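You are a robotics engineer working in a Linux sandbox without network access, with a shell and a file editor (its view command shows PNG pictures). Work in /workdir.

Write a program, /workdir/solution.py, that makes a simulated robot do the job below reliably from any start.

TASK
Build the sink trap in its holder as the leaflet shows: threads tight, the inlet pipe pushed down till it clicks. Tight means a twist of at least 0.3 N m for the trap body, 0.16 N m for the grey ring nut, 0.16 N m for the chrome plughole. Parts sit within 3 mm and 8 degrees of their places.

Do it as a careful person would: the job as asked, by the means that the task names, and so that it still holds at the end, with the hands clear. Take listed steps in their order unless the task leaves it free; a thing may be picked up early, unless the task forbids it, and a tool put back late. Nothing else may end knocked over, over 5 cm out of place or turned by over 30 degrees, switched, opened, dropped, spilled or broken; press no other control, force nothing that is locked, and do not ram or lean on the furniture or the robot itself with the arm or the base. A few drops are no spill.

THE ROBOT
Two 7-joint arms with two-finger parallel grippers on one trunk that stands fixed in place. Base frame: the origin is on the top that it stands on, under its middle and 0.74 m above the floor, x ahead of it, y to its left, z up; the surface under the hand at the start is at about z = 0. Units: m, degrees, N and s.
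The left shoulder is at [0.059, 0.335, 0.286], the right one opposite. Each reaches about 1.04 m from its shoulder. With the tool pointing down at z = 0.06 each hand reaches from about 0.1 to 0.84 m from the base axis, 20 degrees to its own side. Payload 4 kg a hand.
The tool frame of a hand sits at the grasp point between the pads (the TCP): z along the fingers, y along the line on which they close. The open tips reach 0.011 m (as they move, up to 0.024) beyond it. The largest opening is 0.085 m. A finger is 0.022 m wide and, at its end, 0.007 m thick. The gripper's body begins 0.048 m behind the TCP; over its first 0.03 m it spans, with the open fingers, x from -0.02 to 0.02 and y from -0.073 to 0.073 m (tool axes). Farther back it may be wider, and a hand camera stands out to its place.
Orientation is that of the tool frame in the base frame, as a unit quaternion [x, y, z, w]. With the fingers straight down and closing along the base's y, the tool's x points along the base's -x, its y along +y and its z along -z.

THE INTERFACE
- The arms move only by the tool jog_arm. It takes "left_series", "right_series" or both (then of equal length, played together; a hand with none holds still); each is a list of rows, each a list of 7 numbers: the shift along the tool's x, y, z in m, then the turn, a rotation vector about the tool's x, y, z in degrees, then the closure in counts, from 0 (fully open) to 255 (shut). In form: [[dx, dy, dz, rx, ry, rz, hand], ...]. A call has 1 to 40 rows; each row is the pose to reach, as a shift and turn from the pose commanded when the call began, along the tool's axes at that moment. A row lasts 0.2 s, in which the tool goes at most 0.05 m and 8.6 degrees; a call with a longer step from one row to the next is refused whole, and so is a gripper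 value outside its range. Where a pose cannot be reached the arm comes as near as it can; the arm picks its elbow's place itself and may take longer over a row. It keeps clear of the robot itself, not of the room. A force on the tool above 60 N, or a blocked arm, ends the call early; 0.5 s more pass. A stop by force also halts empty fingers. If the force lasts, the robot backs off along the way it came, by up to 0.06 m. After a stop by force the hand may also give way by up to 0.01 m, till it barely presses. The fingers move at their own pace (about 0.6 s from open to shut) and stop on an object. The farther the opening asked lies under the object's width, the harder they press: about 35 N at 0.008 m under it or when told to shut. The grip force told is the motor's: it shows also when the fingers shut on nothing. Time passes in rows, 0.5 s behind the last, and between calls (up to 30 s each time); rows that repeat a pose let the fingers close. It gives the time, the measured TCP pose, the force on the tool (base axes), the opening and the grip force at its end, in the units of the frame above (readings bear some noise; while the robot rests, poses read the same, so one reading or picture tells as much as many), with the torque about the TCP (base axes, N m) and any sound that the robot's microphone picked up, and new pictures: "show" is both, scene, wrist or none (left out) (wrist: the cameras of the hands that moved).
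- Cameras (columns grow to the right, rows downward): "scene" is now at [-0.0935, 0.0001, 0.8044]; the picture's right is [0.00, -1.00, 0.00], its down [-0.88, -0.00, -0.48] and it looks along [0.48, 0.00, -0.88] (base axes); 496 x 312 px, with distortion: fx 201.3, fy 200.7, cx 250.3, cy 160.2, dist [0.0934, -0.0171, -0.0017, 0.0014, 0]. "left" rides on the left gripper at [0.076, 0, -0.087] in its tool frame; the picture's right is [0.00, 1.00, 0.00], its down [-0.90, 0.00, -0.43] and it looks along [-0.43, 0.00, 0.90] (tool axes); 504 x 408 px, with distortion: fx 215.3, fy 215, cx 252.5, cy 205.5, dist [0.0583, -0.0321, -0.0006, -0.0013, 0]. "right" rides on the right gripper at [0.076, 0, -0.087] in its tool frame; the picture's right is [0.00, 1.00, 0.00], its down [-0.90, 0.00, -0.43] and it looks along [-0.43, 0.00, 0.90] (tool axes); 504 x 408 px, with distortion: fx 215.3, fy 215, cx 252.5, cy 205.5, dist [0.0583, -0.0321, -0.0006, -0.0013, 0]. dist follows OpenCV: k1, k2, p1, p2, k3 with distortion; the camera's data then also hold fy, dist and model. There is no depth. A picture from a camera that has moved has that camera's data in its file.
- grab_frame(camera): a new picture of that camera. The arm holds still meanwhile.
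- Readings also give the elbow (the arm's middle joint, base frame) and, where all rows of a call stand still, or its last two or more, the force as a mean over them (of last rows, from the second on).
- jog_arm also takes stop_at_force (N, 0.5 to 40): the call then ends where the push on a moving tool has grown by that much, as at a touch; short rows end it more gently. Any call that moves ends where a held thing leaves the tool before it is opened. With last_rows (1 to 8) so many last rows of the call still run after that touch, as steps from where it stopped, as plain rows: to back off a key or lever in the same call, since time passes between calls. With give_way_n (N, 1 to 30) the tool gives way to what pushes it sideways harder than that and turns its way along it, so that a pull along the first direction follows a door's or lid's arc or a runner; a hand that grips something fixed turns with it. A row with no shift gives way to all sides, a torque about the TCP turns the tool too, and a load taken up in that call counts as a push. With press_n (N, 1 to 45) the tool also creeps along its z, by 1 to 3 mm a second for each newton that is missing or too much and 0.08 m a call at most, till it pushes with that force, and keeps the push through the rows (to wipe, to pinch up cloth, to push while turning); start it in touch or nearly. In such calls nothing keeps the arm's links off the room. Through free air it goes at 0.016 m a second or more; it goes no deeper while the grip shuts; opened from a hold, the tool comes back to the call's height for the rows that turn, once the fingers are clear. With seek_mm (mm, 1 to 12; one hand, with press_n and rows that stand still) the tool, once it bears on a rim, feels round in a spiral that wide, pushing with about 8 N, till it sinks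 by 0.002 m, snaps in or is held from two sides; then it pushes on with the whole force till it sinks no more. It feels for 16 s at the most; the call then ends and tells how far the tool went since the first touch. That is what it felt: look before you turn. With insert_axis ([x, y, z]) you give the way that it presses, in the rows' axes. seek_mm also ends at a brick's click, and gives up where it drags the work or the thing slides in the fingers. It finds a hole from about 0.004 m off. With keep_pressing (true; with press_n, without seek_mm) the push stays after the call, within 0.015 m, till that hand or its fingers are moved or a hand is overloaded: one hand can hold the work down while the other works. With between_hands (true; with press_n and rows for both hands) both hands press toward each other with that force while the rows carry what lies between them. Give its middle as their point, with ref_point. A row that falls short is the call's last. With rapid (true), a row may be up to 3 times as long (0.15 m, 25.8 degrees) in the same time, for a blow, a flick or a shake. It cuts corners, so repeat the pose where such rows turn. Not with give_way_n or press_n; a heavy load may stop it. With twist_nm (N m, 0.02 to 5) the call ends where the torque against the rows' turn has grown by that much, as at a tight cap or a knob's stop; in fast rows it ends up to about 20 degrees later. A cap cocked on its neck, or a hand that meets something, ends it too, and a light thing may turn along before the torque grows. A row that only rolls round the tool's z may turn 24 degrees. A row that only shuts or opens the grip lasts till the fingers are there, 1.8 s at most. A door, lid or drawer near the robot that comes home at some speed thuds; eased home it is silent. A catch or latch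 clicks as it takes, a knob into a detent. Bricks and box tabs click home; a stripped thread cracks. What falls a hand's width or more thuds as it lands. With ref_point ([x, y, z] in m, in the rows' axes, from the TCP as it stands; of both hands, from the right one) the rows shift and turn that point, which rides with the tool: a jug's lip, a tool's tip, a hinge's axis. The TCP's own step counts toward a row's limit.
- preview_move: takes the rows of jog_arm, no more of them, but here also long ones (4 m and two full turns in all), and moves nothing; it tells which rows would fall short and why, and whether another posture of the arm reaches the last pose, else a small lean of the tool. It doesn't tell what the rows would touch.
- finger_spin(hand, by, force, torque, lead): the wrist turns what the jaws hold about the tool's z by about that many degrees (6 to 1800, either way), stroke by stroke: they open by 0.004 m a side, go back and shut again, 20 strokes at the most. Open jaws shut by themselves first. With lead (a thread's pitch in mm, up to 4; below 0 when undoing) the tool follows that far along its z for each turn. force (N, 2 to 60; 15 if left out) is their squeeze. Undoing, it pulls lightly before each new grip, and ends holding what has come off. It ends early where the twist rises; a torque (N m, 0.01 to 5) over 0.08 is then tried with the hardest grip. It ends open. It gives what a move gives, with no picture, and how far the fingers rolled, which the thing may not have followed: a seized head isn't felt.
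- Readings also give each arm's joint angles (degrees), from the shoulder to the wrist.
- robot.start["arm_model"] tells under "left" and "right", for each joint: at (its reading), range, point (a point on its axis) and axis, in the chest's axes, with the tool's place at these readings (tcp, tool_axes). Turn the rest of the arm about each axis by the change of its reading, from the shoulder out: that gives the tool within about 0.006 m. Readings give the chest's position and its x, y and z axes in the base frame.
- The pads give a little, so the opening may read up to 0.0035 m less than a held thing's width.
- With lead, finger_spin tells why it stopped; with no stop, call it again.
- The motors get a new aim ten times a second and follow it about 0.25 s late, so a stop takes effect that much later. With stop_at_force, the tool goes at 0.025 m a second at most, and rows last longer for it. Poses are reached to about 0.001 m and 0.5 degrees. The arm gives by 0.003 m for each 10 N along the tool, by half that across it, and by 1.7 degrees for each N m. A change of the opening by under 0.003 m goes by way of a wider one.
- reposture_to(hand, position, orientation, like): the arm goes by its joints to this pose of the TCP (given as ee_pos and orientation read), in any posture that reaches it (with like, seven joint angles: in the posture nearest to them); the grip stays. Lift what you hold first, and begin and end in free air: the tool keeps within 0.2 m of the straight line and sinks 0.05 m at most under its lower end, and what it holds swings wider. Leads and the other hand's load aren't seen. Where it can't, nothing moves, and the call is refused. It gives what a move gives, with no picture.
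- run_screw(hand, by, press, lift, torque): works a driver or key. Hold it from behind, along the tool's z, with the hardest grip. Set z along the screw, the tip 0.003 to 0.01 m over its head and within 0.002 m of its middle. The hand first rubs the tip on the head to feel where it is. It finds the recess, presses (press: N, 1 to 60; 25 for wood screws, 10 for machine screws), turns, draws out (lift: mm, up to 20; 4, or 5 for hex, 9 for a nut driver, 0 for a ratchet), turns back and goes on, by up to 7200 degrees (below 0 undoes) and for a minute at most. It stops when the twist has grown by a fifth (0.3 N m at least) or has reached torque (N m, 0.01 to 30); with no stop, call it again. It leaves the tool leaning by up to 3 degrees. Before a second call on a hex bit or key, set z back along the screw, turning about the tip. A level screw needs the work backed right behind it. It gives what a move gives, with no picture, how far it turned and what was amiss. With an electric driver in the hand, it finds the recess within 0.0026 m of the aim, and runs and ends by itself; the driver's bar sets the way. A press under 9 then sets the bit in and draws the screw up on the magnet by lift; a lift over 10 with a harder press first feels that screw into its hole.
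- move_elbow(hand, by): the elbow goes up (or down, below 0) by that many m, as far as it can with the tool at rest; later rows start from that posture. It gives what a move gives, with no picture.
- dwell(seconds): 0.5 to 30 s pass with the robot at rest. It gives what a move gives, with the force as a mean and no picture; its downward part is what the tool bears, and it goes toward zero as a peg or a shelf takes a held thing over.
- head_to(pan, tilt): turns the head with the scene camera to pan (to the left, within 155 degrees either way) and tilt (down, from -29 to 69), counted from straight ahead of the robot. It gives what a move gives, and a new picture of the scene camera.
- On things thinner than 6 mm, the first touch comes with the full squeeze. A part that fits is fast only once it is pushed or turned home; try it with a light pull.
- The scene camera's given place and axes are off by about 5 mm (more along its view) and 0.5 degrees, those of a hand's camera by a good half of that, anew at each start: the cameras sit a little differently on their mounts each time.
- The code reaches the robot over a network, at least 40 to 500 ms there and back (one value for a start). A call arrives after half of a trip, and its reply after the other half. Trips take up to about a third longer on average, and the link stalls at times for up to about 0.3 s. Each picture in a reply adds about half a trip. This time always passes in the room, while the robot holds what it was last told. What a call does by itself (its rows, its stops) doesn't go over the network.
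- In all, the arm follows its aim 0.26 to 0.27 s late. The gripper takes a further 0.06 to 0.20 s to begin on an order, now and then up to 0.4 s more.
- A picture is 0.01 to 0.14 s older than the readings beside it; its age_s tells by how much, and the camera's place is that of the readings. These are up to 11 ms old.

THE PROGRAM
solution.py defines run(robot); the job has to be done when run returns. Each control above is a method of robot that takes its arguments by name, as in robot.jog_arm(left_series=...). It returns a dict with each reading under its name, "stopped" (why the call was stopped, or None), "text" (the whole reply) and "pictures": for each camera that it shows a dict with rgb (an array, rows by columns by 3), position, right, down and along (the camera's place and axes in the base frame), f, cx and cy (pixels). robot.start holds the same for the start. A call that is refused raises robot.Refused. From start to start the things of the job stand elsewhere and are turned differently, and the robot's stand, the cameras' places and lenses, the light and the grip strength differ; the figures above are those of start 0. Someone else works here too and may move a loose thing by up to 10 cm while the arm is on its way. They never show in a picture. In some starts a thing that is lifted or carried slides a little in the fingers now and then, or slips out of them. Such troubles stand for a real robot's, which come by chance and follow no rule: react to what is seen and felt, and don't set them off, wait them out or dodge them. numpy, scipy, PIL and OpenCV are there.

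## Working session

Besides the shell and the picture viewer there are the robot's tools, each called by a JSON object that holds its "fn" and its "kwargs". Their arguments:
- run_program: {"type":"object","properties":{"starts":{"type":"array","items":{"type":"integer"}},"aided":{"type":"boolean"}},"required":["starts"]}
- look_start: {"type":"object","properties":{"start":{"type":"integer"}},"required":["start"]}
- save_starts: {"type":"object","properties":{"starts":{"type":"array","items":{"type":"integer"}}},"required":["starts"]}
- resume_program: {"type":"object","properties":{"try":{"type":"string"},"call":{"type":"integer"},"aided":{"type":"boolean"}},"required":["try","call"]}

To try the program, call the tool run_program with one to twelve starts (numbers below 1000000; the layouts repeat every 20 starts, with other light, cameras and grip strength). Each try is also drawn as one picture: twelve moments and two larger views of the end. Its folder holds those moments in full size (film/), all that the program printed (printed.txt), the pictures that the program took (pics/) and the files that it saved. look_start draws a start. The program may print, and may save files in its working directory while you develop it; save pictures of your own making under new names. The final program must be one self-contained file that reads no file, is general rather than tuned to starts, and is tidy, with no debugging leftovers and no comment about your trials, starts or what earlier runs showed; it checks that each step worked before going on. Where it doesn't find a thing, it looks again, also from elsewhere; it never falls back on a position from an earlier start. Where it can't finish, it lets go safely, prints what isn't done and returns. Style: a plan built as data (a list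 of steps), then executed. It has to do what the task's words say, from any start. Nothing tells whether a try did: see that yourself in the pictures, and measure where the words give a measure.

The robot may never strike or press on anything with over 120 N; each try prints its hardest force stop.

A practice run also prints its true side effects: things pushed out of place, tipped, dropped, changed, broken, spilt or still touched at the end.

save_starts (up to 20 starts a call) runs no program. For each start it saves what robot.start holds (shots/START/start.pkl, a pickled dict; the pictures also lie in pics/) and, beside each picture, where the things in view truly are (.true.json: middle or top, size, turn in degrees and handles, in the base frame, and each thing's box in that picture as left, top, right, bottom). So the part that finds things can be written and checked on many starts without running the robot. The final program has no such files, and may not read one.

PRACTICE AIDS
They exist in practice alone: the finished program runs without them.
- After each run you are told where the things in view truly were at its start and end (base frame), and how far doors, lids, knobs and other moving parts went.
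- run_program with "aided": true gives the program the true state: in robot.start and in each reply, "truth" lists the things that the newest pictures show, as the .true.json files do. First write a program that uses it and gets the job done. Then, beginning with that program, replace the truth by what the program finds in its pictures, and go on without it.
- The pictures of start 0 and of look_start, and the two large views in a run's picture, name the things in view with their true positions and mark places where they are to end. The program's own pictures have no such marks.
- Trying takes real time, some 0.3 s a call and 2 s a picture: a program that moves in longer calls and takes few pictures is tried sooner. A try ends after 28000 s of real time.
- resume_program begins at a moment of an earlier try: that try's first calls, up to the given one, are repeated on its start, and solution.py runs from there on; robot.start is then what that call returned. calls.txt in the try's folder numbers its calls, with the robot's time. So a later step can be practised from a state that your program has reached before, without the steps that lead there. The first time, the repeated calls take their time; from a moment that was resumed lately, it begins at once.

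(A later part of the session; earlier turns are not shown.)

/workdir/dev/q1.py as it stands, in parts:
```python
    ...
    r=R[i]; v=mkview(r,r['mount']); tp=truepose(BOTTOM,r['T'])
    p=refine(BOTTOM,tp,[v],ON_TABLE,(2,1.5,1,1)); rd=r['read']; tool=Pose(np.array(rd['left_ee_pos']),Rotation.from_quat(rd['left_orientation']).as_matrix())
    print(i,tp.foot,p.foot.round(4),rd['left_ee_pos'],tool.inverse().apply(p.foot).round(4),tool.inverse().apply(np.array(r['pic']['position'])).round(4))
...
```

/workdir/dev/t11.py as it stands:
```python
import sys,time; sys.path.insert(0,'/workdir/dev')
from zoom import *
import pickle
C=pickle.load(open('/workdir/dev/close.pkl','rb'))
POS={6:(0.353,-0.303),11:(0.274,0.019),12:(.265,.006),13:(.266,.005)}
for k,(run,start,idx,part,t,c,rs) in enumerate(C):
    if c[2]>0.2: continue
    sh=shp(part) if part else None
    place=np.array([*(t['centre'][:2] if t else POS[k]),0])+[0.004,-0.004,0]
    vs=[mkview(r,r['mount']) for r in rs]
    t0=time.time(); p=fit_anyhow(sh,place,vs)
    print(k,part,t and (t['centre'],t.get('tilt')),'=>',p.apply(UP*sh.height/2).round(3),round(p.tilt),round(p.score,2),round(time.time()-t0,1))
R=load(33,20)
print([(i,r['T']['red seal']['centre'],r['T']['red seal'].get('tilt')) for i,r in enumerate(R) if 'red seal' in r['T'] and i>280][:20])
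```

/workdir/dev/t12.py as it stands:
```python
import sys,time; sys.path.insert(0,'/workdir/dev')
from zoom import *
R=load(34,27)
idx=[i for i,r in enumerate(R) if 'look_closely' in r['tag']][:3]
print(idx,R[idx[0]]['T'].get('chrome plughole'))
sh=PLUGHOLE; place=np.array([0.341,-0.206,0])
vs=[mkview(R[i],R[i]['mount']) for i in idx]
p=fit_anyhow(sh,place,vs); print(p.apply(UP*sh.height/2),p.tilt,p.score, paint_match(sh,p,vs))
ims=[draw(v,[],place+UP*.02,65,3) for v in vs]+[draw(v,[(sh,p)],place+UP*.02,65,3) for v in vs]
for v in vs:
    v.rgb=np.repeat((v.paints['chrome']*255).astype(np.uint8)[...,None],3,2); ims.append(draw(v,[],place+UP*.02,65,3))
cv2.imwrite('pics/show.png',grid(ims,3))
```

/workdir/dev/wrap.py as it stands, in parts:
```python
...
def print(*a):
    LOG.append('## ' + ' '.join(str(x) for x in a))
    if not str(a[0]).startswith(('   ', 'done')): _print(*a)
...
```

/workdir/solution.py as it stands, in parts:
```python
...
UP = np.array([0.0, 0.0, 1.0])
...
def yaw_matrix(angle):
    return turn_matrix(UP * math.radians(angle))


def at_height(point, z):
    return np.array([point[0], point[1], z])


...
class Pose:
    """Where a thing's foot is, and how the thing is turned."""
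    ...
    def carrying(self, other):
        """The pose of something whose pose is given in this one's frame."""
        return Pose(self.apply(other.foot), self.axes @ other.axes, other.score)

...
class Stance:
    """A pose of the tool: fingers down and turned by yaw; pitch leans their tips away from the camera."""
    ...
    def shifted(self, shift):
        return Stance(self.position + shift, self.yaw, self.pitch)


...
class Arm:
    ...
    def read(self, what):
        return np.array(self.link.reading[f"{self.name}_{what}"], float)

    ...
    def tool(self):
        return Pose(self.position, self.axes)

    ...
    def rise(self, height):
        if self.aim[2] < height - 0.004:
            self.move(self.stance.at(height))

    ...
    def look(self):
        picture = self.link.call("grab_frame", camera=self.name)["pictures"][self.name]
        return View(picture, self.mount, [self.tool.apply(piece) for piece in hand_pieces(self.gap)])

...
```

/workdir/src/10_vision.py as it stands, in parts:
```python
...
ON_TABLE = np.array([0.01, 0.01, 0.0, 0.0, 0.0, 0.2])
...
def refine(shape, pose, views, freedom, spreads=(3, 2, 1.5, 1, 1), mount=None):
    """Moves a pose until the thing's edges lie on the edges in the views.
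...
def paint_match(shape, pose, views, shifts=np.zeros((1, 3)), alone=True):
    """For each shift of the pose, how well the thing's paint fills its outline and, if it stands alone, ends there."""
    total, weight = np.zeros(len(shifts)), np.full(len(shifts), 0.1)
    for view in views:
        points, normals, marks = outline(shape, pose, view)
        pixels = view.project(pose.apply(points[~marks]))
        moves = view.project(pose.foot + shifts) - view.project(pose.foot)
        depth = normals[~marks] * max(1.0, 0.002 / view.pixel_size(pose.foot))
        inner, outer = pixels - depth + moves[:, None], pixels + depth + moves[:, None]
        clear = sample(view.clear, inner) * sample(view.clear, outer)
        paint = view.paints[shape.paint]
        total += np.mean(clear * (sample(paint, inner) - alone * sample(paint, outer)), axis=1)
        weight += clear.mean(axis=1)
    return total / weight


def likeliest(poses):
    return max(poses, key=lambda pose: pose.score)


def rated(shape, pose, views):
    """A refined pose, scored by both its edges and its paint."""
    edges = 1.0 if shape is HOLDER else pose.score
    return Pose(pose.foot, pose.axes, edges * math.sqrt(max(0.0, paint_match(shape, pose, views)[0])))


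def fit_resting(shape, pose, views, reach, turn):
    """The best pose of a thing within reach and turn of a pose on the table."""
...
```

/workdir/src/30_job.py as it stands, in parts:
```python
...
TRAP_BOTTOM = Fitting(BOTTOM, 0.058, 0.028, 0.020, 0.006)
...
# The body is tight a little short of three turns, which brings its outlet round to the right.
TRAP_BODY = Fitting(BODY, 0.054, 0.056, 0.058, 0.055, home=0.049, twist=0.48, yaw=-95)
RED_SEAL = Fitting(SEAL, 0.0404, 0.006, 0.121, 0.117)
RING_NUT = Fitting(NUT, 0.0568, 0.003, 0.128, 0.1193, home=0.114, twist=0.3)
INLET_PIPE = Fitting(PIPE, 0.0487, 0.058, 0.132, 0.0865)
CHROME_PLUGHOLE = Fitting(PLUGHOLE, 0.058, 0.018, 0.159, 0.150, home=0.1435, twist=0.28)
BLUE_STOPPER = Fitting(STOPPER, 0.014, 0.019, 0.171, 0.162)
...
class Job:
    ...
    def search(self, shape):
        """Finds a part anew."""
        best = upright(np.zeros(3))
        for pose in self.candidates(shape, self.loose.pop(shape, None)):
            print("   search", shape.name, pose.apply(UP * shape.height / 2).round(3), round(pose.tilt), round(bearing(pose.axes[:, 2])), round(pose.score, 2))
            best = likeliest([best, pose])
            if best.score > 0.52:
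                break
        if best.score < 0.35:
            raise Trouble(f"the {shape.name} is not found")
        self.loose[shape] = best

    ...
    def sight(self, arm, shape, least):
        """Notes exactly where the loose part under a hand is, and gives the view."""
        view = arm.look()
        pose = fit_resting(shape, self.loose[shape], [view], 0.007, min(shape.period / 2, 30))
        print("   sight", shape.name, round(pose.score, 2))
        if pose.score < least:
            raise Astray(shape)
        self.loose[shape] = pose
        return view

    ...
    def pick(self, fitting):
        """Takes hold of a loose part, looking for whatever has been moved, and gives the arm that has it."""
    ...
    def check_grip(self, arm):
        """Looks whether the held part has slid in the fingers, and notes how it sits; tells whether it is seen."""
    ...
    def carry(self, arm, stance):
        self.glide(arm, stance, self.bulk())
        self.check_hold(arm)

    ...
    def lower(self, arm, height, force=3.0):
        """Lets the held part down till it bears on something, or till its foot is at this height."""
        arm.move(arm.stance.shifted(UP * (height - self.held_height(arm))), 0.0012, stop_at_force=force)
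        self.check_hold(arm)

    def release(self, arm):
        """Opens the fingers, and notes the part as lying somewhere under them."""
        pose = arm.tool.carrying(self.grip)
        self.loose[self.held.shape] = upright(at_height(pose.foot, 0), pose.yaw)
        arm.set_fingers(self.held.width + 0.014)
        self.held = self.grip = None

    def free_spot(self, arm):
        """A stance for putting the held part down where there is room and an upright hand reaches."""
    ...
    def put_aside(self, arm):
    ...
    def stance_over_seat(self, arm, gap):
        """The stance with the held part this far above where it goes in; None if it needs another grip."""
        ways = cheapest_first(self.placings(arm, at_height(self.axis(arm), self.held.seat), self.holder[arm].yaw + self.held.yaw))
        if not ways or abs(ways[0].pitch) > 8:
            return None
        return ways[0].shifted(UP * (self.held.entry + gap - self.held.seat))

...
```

View /workdir/pics/show.png

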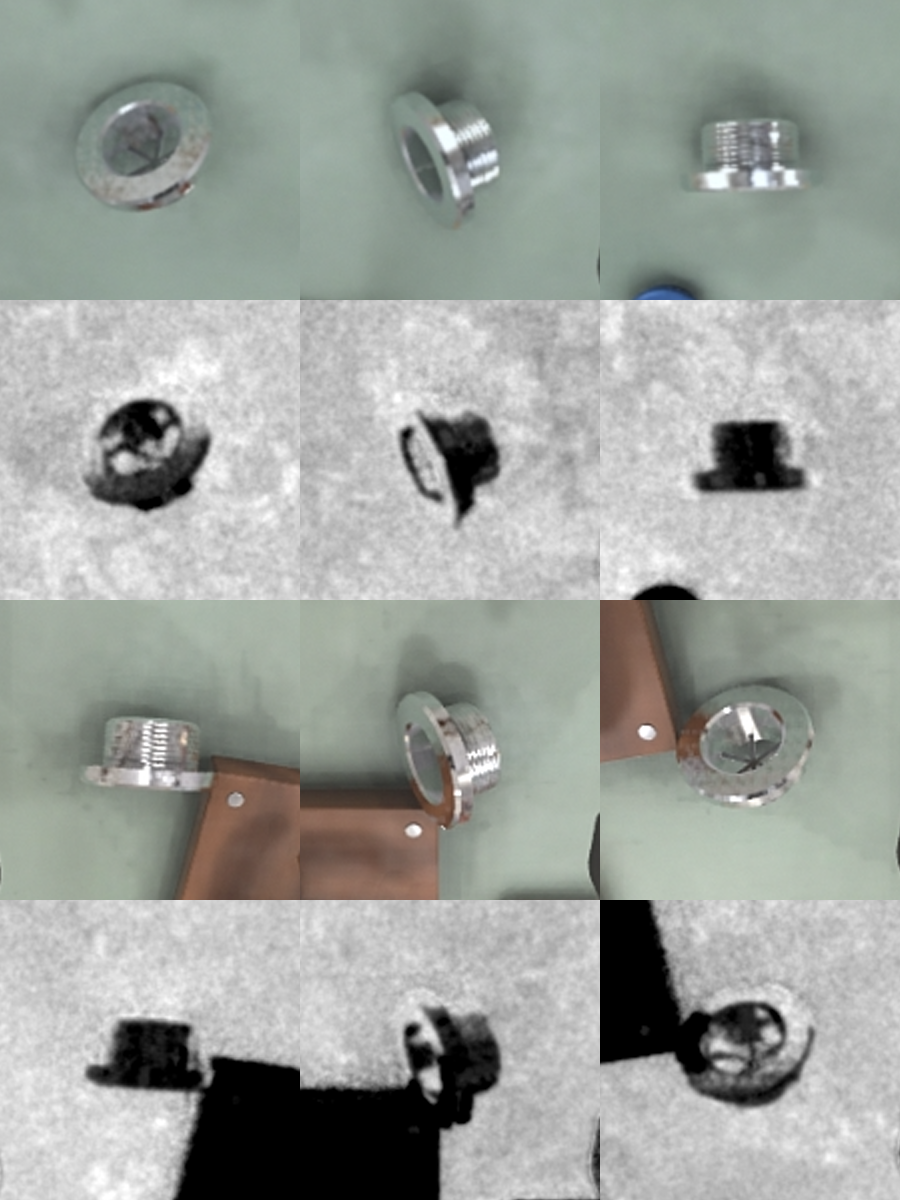

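```bash
cd /workdir && python3 - <<'E'
def sub(f,a,b,n=1):
    s=open('src/'+f).read(); assert s.count(a)==1,(f,a,s.count(a)); open('src/'+f,'w').write(s.replace(a,b))
V='10_vision.py'
sub(V,'''        weight += clear.mean(axis=1)
    return total / weight
''','''        weight += clear.mean(axis=1)
    mirrors_mat = shape.paint == "chrome" and 45 < pose.tilt < 135
    return total / weight / (0.4 if mirrors_mat else 1.0)
''')
sub(V,"math.sqrt(max(0.0, paint_match(shape, pose, views)[0]))","math.sqrt(np.clip(paint_match(shape, pose, views)[0], 0, 1))")
J='30_job.py'
sub(J,'''        view = arm.look()
        pose = fit_resting(shape, self.loose[shape], [view], 0.007, min(shape.period / 2, 30))
''','''        view, known = arm.look(), self.loose[shape]
        pose = likeliest([rated(shape, refine(shape, known, [view], ON_TABLE, (2, 1.5, 1, 1)), [view]),
                          fit_resting(shape, known, [view], 0.007, min(shape.period / 2, 30))])
''')
sub(J,"twist=0.48, yaw=-95)","twist=0.48, yaw=-98.5)")
E
cat > dev/x3.py <<'E'

# ---- experiment: drop parts and recover them
import random
class TimeUp(Exception): pass
def truth_of(job, name):
    t = {t['name']: t for t in job.link.reading.get('truth') or []}.get(name)
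    return t and (t['centre'], t.get('tilt'), t['yaw'])
_search = Job.search
def _search2(job, shape):
    if job.link.reading['time'] > 1250: raise TimeUp()
    _search(job, shape); print('   TRUTH', truth_of(job, shape.name))
Job.search = _search2
def trial(job, fitting, dice):
    print('   TRIAL', fitting.name, job.link.reading['time'])
    try:
        arm = job.pick(fitting)
        stance = job.free_spot(arm)
        stance = Stance(stance.position + UP * dice.uniform(0.08, 0.15), stance.yaw, stance.pitch + dice.choice((15, 30, 45)))
        with contextlib.suppress(Dropped): job.carry(arm, stance)
        job.release(arm)
        for _ in range(5):
            arm = job.pick(fitting)
            good = job.held is fitting and job.stance_over_seat(arm, 0.014)
            if good:
                job.carry(arm, arm.stance.shifted(UP * 0.03))
                print('   RECOVERED', job.check_grip(arm), truth_of(job, fitting.name))
                job.lower(arm, -0.003)
                pose = arm.tool.carrying(job.grip); job.release(arm)
                job.loose[fitting.shape] = Pose(at_height(pose.foot, 0), yaw_matrix(pose.yaw), 0.7)
                return
            job.put_aside(arm)
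        print('   FAILED too many')
    except (Trouble, job.link.robot.Refused) as e:
        print('   FAILED', e)
        if job.held: job.release(job.worker)
        job.worker.rise(0.3)

def trials(job):
    dice = random.Random(int(job.link.robot.start['left_ee_pos'][0] * 1e4))
    fits = [INLET_PIPE, TRAP_BODY, TRAP_BOTTOM, CHROME_PLUGHOLE, RING_NUT, BLUE_STOPPER, RED_SEAL]
    dice.shuffle(fits)
    try:
        for f in fits:
            if job.link.reading['time'] > 1000: break
            trial(job, f, dice)
    except TimeUp: print('   TIMEUP')
PLAN = [PLAN[0], ("trials", trials)]
E
python3 dev/t12.py; python3 dev/t11.py | grep -A1 plughole; cat src/*.py dev/x3.py dev/wrap.py > solution.py; python3 -m py_compile solution.py
```

```text
[72, 73, 74] {'name': 'chrome plughole', 'centre': [0.328, -0.211, 0.023], 'size': [0.059, 0.059, 0.027], 'yaw': -63.0, 'tilt': 62, 'foot_top_z': [-0.014, 0.06]}
   anyhow chrome plughole [(0, 0.0), (63, 0.43), (180, 0.0)] [(62, 0.5)]
[ 0.32848286 -0.21120481  0.02443755] 62.38822608900036 0.4521711236207125 [0.78673779]
   anyhow chrome plughole [(0, 0.74), (63, 0.33), (180, 0.19)] [(1, 0.74), (5, 0.63), (161, 0.18), (1, 0.75), (12, 0.59), (160, 0.48)]
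3 chrome plughole ([0.396, 0.229, 0.014], 0) => [0.397 0.229 0.014] 0 0.74 6.5
   anyhow grey ring nut [(0, 0.35), (90, 0.08), (180, 0.58)] [(0, 0.39), (90, 0.09), (179, 0.6), (23, 0.25), (54, 0.14), (179, 0.59)]
--
   anyhow chrome plughole [(0, 0.0), (63, 0.63), (180, 0.0)] [(63, 0.67), (39, 0.15), (136, 0.14)]
23 chrome plughole ([0.443, 0.34, 0.023], 63) => [0.442 0.34  0.023] 63 0.63 4.3
   anyhow chrome plughole [(0, 0.78), (63, 0.43), (180, 0.2)] [(2, 0.77), (64, 0.59), (165, 0.26), (2, 0.77), (3, 0.76), (165, 0.57)]
24 chrome plughole ([0.461, 0.279, 0.014], 0) => [0.461 0.279 0.014] 0 0.78 7.1
   anyhow grey ring nut [(0, 0.7), (90, 0.07), (180, 0.35)] [(2, 0.72), (61, 0.11), (173, 0.41), (2, 0.72), (37, 0.32), (148, 0.16)]
```

```bash
cd /workdir && sed -i 's/best.score > 0.52/best.score > 0.45/' src/30_job.py && cat src/*.py dev/x3.py dev/wrap.py > solution.py && cat > dev/sum3.sh <<'E'
#!/bin/bash
for d in /workdir/runs/$1_start${2:-*}; do echo "== $(basename $d)"; grep -h -E "^## *(TRIAL|RECOV|FAILED|TIMEUP|TRUTH|dropped|aside|search|stopped|Trace)|left the tool|out of reach|blocked|above 60" $d/log.txt | sed -E 's/ y[-0-9.]+ z.*J\[[^]]*\]//; s/np.float[0-9]*//g; s/array//g; s/^## *//; s/^(search|aside) [a-z ]+/\1 /; s/\[ +/[/g; s/^TRIAL/\nTRIAL/' | tr -s ' ' | cut -c1-160 | tr '\n' '|' | sed 's/||/\n/g'; echo; done
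E
chmod +x dev/sum3.sh
```

```text
(no output)
```

{"fn": "run_program", "kwargs": {"starts": [20,22,23,24,25,29,30,31], "aided": true}}

```text
start 20: the program ran to its end; ended at 831 s after 387 calls; force stops 0; side effects: none; picture: runs/035_start20/film.png
truly, at the start (base frame, m): trap bottom middle [0.401, 0.115, 0.026], turned -4.0 degrees; black sealing ring middle [0.26, 0.038, 0.012], turned -116.0 degrees; red seal middle [0.243, 0.147, 0.006], turned -42.0 degrees; blue stopper middle [0.349, -0.192, 0.014], turned 151.0 degrees; trap body middle [0.488, 0.224, 0.036], turned -7.0 degrees; grey ring nut middle [0.272, -0.132, 0.009], turned -175.0 degrees; inlet pipe middle [0.179, -0.251, 0.036], turned 103.0 degrees; chrome plughole middle [0.268, -0.226, 0.014], turned -169.0 degrees; trap leaflet middle [0.593, -0.127, 0.133], turned -93.0 degrees; cross handle middle [0.368, 0.54, 0.142], turned -90.0 degrees; brass tap head middle [0.368, 0.54, 0.111], turned -90.0 degrees; red scrap tray middle [0.298, 0.36, 0.009], turned -90.0 degrees; tap leaflet middle [0.631, 0.52, 0.133], turned -90.0 degrees; seal rest middle [0.26, 0.038, 0.005], turned -116.0 degrees
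truly, at the end (base frame, m): trap bottom middle [0.078, -0.245, 0.029], turned 60.0 degrees; black sealing ring middle [0.26, 0.038, 0.012], turned -116.0 degrees; red seal middle [0.319, 0.144, 0.006], turned 141.0 degrees; blue stopper middle [0.378, -0.175, 0.014], turned 142.0 degrees; trap body middle [0.488, 0.224, 0.036], turned -7.0 degrees; grey ring nut middle [0.446, -0.127, 0.009], turned -99.0 degrees; inlet pipe middle [0.301, -0.242, 0.036], turned 120.0 degrees; chrome plughole middle [0.18, -0.006, 0.014], turned 152.0 degrees; cross handle middle [0.368, 0.54, 0.142], turned -90.0 degrees; brass tap head middle [0.368, 0.54, 0.111], turned -90.0 degrees; dark peg middle [0.258, -0.618, 0.065], turned -90.0 degrees; pale dowel middle [0.208, -0.618, 0.049], turned -90.0 degrees; pale dowel middle [0.258, -0.568, 0.049], turned -90.0 degrees; pale dowel middle [0.208, -0.568, 0.049], turned -90.0 degrees; pale dowel middle [0.158, -0.618, 0.049], turned -90.0 degrees; pale dowel middle [0.158, -0.568, 0.049], turned -90.0 degrees

start 22: the program ran to its end; ended at 1227 s after 484 calls; force stops 0; side effects: trap cup was dropped, not set down; trap waste was dropped, not set down; picture: runs/035_start22/film.png
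truly, at the start (base frame, m): trap bottom middle [0.24, -0.005, 0.026], turned -61.0 degrees; black sealing ring middle [0.307, 0.116, 0.012], turned -113.0 degrees; red seal middle [0.251, 0.25, 0.006], turned 127.0 degrees; blue stopper middle [0.169, -0.222, 0.014], turned -20.0 degrees; trap body middle [0.462, 0.202, 0.036], turned 130.0 degrees; grey ring nut middle [0.437, 0.079, 0.009], turned -72.0 degrees; inlet pipe middle [0.421, -0.195, 0.036], turned 72.0 degrees; chrome plughole middle [0.306, -0.138, 0.014], turned 151.0 degrees; cross handle middle [0.368, 0.54, 0.142], turned -90.0 degrees; trap leaflet middle [0.631, -0.044, 0.133], turned -90.0 degrees; brass tap head middle [0.368, 0.54, 0.111], turned -90.0 degrees; red scrap tray middle [0.298, 0.36, 0.009], turned -90.0 degrees; tap leaflet middle [0.631, 0.52, 0.133], turned -90.0 degrees; seal rest middle [0.307, 0.116, 0.005], turned -113.0 degrees
truly, at the end (base frame, m): trap bottom middle [0.362, 0.274, 0.026], turned -117.0 degrees; black sealing ring middle [0.307, 0.116, 0.012], turned -113.0 degrees; red seal middle [0.251, 0.25, 0.006], turned 127.0 degrees; blue stopper middle [0.206, -0.083, 0.014], turned -28.0 degrees; trap body middle [0.462, 0.202, 0.036], turned 130.0 degrees; grey ring nut middle [0.393, 0.223, 0.009], turned 85.0 degrees; inlet pipe middle [0.563, -0.321, 0.021], turned -154.0 degrees; chrome plughole middle [0.304, -0.167, 0.014], turned 166.0 degrees; cross handle middle [0.368, 0.54, 0.142], turned -90.0 degrees; brass tap head middle [0.368, 0.54, 0.111], turned -90.0 degrees; dark peg middle [0.258, -0.618, 0.065], turned -90.0 degrees; pale dowel middle [0.208, -0.618, 0.049], turned -90.0 degrees; pale dowel middle [0.258, -0.568, 0.049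], turned -90.0 degrees; pale dowel middle [0.208, -0.568, 0.049], turned -90.0 degrees; pale dowel middle [0.158, -0.618, 0.049], turned -90.0 degrees; pale dowel middle [0.158, -0.568, 0.049], turned -90.0 degrees

start 23: the program ran to its end; ended at 1077 s after 446 calls; force stops 0; side effects: trap pipe on the floor; trap body was dropped, not set down; trap cup was dropped, not set down; trap waste was dropped, not set down; picture: runs/035_start23/film.png
truly, at the start (base frame, m): trap bottom middle [0.255, -0.258, 0.026], turned -80.0 degrees; black sealing ring middle [0.32, 0.018, 0.012], turned -119.0 degrees; red seal middle [0.373, 0.117, 0.006], turned 158.0 degrees; blue stopper middle [0.258, -0.129, 0.014], turned 97.0 degrees; trap body middle [0.134, 0.027, 0.036], turned -127.0 degrees; grey ring nut middle [0.369, -0.367, 0.009], turned 171.0 degrees; inlet pipe middle [0.409, -0.253, 0.036], turned -49.0 degrees; chrome plughole middle [0.451, 0.001, 0.014], turned 89.0 degrees; trap leaflet middle [0.628, -0.214, 0.133], turned -90.0 degrees; seal rest middle [0.32, 0.018, 0.005], turned -119.0 degrees; tap leaflet middle [0.632, 0.42, 0.133], turned -90.0 degrees; red scrap tray middle [0.298, 0.26, 0.009], turned -90.0 degrees; cross handle middle [0.368, 0.44, 0.142], turned -90.0 degrees; brass tap head middle [0.368, 0.44, 0.111], turned -90.0 degrees; pale dowel middle [0.258, -0.668, 0.049], turned -90.0 degrees
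truly, at the end (base frame, m): trap bottom middle [0.134, -0.283, 0.029], turned 84.0 degrees; black sealing ring middle [0.32, 0.018, 0.012], turned -119.0 degrees; red seal middle [0.373, 0.117, 0.006], turned 158.0 degrees; blue stopper middle [0.175, -0.09, 0.013], turned 119.0 degrees; trap body middle [0.103, -0.231, 0.035], turned -19.0 degrees; grey ring nut middle [0.283, -0.317, 0.009], turned -167.0 degrees; inlet pipe middle [-0.031, 0.992, -0.719], turned 168.0 degrees; chrome plughole middle [0.438, -0.032, 0.014], turned 98.0 degrees; cross handle middle [0.368, 0.44, 0.142], turned -90.0 degrees; dark peg middle [0.258, -0.718, 0.065], turned -90.0 degrees; pale dowel middle [0.258, -0.668, 0.049], turned -90.0 degrees; pale dowel middle [0.208, -0.668, 0.049], turned -90.0 degrees; pale dowel middle [0.158, -0.668, 0.049], turned -90.0 degrees; pale dowel middle [0.208, -0.718, 0.049], turned -90.0 degrees; brass tap head middle [0.368, 0.44, 0.111], turned -90.0 degrees; pale dowel middle [0.158, -0.718, 0.049], turned -90.0 degrees

start 24: the program ran to its end; ended at 1080 s after 357 calls; force stops 0; side effects: trap body was dropped, not set down; trap cup was dropped, not set down; picture: runs/035_start24/film.png
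truly, at the start (base frame, m): trap bottom middle [0.267, -0.034, 0.026], turned 48.0 degrees; black sealing ring middle [0.277, 0.11, 0.012], turned -108.0 degrees; red seal middle [0.221, 0.262, 0.006], turned 129.0 degrees; blue stopper middle [0.3, -0.292, 0.014], turned -20.0 degrees; trap body middle [0.394, 0.122, 0.036], turned 164.0 degrees; grey ring nut middle [0.429, -0.16, 0.009], turned 34.0 degrees; inlet pipe middle [0.418, -0.256, 0.036], turned -48.0 degrees; chrome plughole middle [0.174, 0.048, 0.014], turned 79.0 degrees; trap leaflet middle [0.627, -0.051, 0.133], turned -90.0 degrees; cross handle middle [0.368, 0.54, 0.142], turned -90.0 degrees; red scrap tray middle [0.298, 0.36, 0.009], turned -90.0 degrees; seal rest middle [0.277, 0.11, 0.005], turned -108.0 degrees; tap leaflet middle [0.631, 0.52, 0.133], turned -90.0 degrees; brass tap head middle [0.368, 0.54, 0.111], turned -90.0 degrees
truly, at the end (base frame, m):

start 25: the program ran to its end; ended at 900 s after 437 calls; force stops 0; side effects: trap cup was dropped, not set down; trap body was dropped, not set down; trap waste was dropped, not set down; picture: runs/035_start25/film.png
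truly, at the start (base frame, m): trap bottom middle [0.231, -0.194, 0.026], turned 131.0 degrees; black sealing ring middle [0.333, 0.064, 0.012], turned -57.0 degrees; red seal middle [0.18, -0.027, 0.006], turned -55.0 degrees; blue stopper middle [0.388, -0.328, 0.014], turned 23.0 degrees; trap body middle [0.455, 0.193, 0.036], turned -77.0 degrees; grey ring nut middle [0.472, -0.053, 0.009], turned 127.0 degrees; inlet pipe middle [0.383, -0.212, 0.036], turned -19.0 degrees; chrome plughole middle [0.349, -0.456, 0.014], turned -111.0 degrees; seal rest middle [0.333, 0.064, 0.005], turned -57.0 degrees; trap leaflet middle [0.632, -0.14, 0.133], turned -91.0 degrees; red scrap tray middle [0.298, 0.26, 0.009], turned -90.0 degrees; pale dowel middle [0.258, -0.668, 0.049], turned -90.0 degrees; cross handle middle [0.368, 0.44, 0.142], turned -90.0 degrees; brass tap head middle [0.368, 0.44, 0.111], turned -90.0 degrees; pale dowel middle [0.208, -0.668, 0.049], turned -90.0 degrees; dark peg middle [0.258, -0.718, 0.065], turned -90.0 degrees
truly, at the end (base frame, m): trap bottom middle [0.324, 0.092, 0.029], turned -179.0 degrees; black sealing ring middle [0.324, 0.029, 0.008], turned -107.0 degrees; red seal middle [0.157, 0.01, 0.006], turned -62.0 degrees; blue stopper middle [0.42, -0.339, 0.014], turned 31.0 degrees; trap body middle [0.006, 0.54, 0.025], turned -111.0 degrees; grey ring nut middle [0.465, 0.007, 0.009], turned 113.0 degrees; inlet pipe middle [0.054, 0.502, 0.021], turned -71.0 degrees; chrome plughole middle [0.244, -0.536, 0.014], turned 19.0 degrees; cross handle middle [0.368, 0.44, 0.142], turned -90.0 degrees; dark peg middle [0.258, -0.718, 0.065], turned -90.0 degrees; pale dowel middle [0.258, -0.668, 0.049], turned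 -90.0 degrees; pale dowel middle [0.208, -0.668, 0.049], turned -90.0 degrees; pale dowel middle [0.158, -0.668, 0.049], turned -90.0 degrees; pale dowel middle [0.208, -0.718, 0.049], turned -90.0 degrees; brass tap head middle [0.368, 0.44, 0.111], turned -90.0 degrees; pale dowel middle [0.158, -0.718, 0.049], turned -90.0 degrees

start 29: the program ran to its end; ended at 973 s after 432 calls; force stops 0; side effects: none; picture: runs/035_start29/film.png
truly, at the start (base frame, m): trap bottom middle [0.228, 0.002, 0.026], turned 122.0 degrees; black sealing ring middle [0.335, 0.105, 0.012], turned -123.0 degrees; red seal middle [0.46, 0.232, 0.006], turned 135.0 degrees; blue stopper middle [0.118, -0.135, 0.014], turned -98.0 degrees; trap body middle [0.455, 0.084, 0.036], turned 150.0 degrees; grey ring nut middle [0.272, -0.188, 0.009], turned 79.0 degrees; inlet pipe middle [0.149, -0.265, 0.036], turned 50.0 degrees; chrome plughole middle [0.381, -0.219, 0.014], turned 53.0 degrees; trap leaflet middle [0.627, -0.036, 0.133], turned -91.0 degrees; seal rest middle [0.335, 0.105, 0.005], turned -123.0 degrees; red scrap tray middle [0.298, 0.36, 0.009], turned -90.0 degrees; cross handle middle [0.368, 0.54, 0.142], turned -90.0 degrees; brass tap head middle [0.368, 0.54, 0.111], turned -90.0 degrees
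truly, at the end (base frame, m): trap bottom middle [0.178, -0.002, 0.026], turned 64.0 degrees; black sealing ring middle [0.329, 0.101, 0.012], turned -121.0 degrees; red seal middle [0.364, 0.26, 0.006], turned 11.0 degrees; blue stopper middle [0.232, 0.125, 0.014], turned -61.0 degrees; trap body middle [0.469, -0.334, 0.036], turned -145.0 degrees; grey ring nut middle [0.23, -0.1, 0.009], turned 112.0 degrees; inlet pipe middle [0.355, -0.352, 0.036], turned -4.0 degrees; chrome plughole middle [0.36, -0.2, 0.014], turned 45.0 degrees; cross handle middle [0.368, 0.54, 0.142], turned -90.0 degrees; brass tap head middle [0.368, 0.54, 0.111], turned -90.0 degrees; dark peg middle [0.258, -0.618, 0.065], turned -90.0 degrees; pale dowel middle [0.208, -0.618, 0.049], turned -90.0 degrees; pale dowel middle [0.258, -0.568, 0.049], turned -90.0 degrees; pale dowel middle [0.208, -0.568, 0.049], turned -90.0 degrees; pale dowel middle [0.158, -0.618, 0.049], turned -90.0 degrees; pale dowel middle [0.158, -0.568, 0.049], turned -90.0 degrees

start 30: the program ran to its end; ended at 933 s after 430 calls; force stops 0; side effects: none; picture: runs/035_start30/film.png
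truly, at the start (base frame, m): trap bottom middle [0.409, 0.196, 0.026], turned -72.0 degrees; black sealing ring middle [0.221, 0.026, 0.012], turned -100.0 degrees; red seal middle [0.306, 0.052, 0.006], turned -79.0 degrees; blue stopper middle [0.357, -0.225, 0.014], turned 70.0 degrees; trap body middle [0.304, 0.17, 0.036], turned 99.0 degrees; grey ring nut middle [0.288, -0.299, 0.009], turned -88.0 degrees; inlet pipe middle [0.247, -0.059, 0.036], turned -146.0 degrees; chrome plughole middle [0.375, -0.334, 0.014], turned 150.0 degrees; cross handle middle [0.368, 0.49, 0.142], turned -90.0 degrees; trap leaflet middle [0.611, -0.176, 0.133], turned -88.0 degrees; brass tap head middle [0.368, 0.49, 0.111], turned -90.0 degrees; red scrap tray middle [0.298, 0.31, 0.009], turned -90.0 degrees; tap leaflet middle [0.632, 0.47, 0.133], turned -90.0 degrees; seal rest middle [0.221, 0.026, 0.005], turned -100.0 degrees
truly, at the end (base frame, m): trap bottom middle [0.36, 0.016, 0.026], turned 20.0 degrees; black sealing ring middle [0.221, 0.026, 0.012], turned -100.0 degrees; red seal middle [0.373, 0.1, 0.006], turned -118.0 degrees; blue stopper middle [0.465, -0.288, 0.014], turned 32.0 degrees; trap body middle [0.257, 0.2, 0.036], turned -3.0 degrees; grey ring nut middle [0.228, -0.053, 0.009], turned -105.0 degrees; inlet pipe middle [0.059, 0.5, 0.021], turned 120.0 degrees; chrome plughole middle [0.251, -0.163, 0.014], turned 13.0 degrees; cross handle middle [0.368, 0.49, 0.142], turned 14.0 degrees; dark peg middle [0.258, -0.668, 0.065], turned -90.0 degrees; brass tap head middle [0.368, 0.49, 0.112], turned 11.0 degrees; pale dowel middle [0.258, -0.618, 0.049], turned -90.0 degrees; pale dowel middle [0.208, -0.618, 0.049], turned -90.0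 degrees; pale dowel middle [0.208, -0.668, 0.049], turned -90.0 degrees; pale dowel middle [0.158, -0.618, 0.049], turned -90.0 degrees; pale dowel middle [0.158, -0.668, 0.049], turned -90.0 degrees

start 31: the program ran to its end; ended at 1085 s after 436 calls; force stops 0; side effects: none; picture: runs/035_start31/film.png
truly, at the start (base frame, m): trap bottom middle [0.368, 0.266, 0.026], turned 152.0 degrees; black sealing ring middle [0.338, 0.149, 0.012], turned -77.0 degrees; red seal middle [0.144, -0.042, 0.006], turned 89.0 degrees; blue stopper middle [0.146, 0.064, 0.014], turned 173.0 degrees; trap body middle [0.243, 0.251, 0.036], turned -109.0 degrees; grey ring nut middle [0.419, -0.13, 0.009], turned 140.0 degrees; inlet pipe middle [0.29, -0.108, 0.036], turned 146.0 degrees; chrome plughole middle [0.313, -0.225, 0.014], turned 171.0 degrees; tap leaflet middle [0.581, 0.57, 0.133], turned -90.0 degrees; cross handle middle [0.318, 0.59, 0.142], turned -90.0 degrees; trap leaflet middle [0.582, 0.02, 0.133], turned -90.0 degrees; brass tap head middle [0.318, 0.59, 0.111], turned -90.0 degrees; red scrap tray middle [0.248, 0.41, 0.009], turned -90.0 degrees; seal rest middle [0.338, 0.149, 0.005], turned -77.0 degrees
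truly, at the end (base frame, m): trap bottom middle [0.237, 0.014, 0.03], turned -99.0 degrees; black sealing ring middle [0.339, 0.111, 0.012], turned -81.0 degrees; red seal middle [0.219, -0.077, 0.006], turned 133.0 degrees; blue stopper middle [0.145, 0.064, 0.014], turned 173.0 degrees; trap body middle [0.37, 0.133, 0.047], turned -116.0 degrees; grey ring nut middle [0.42, -0.131, 0.009], turned 140.0 degrees; inlet pipe middle [0.239, -0.249, 0.021], turned 67.0 degrees; chrome plughole middle [0.303, -0.144, 0.014], turned -165.0 degrees; cross handle middle [0.318, 0.59, 0.142], turned -90.0 degrees; brass tap head middle [0.318, 0.59, 0.111], turned -90.0 degrees; dark peg middle [0.208, -0.568, 0.065], turned -90.0 degrees; pale dowel middle [0.158, -0.568, 0.049], turned -90.0 degrees; pale dowel middle [0.208, -0.518, 0.049], turned -90.0 degrees; pale dowel middle [0.158, -0.518, 0.049], turned -90.0 degrees; pale dowel middle [0.108, -0.568, 0.049], turned -90.0 degrees; rack foot middle [0.26, -0.635, 0.02], turned -90.0 degrees
```

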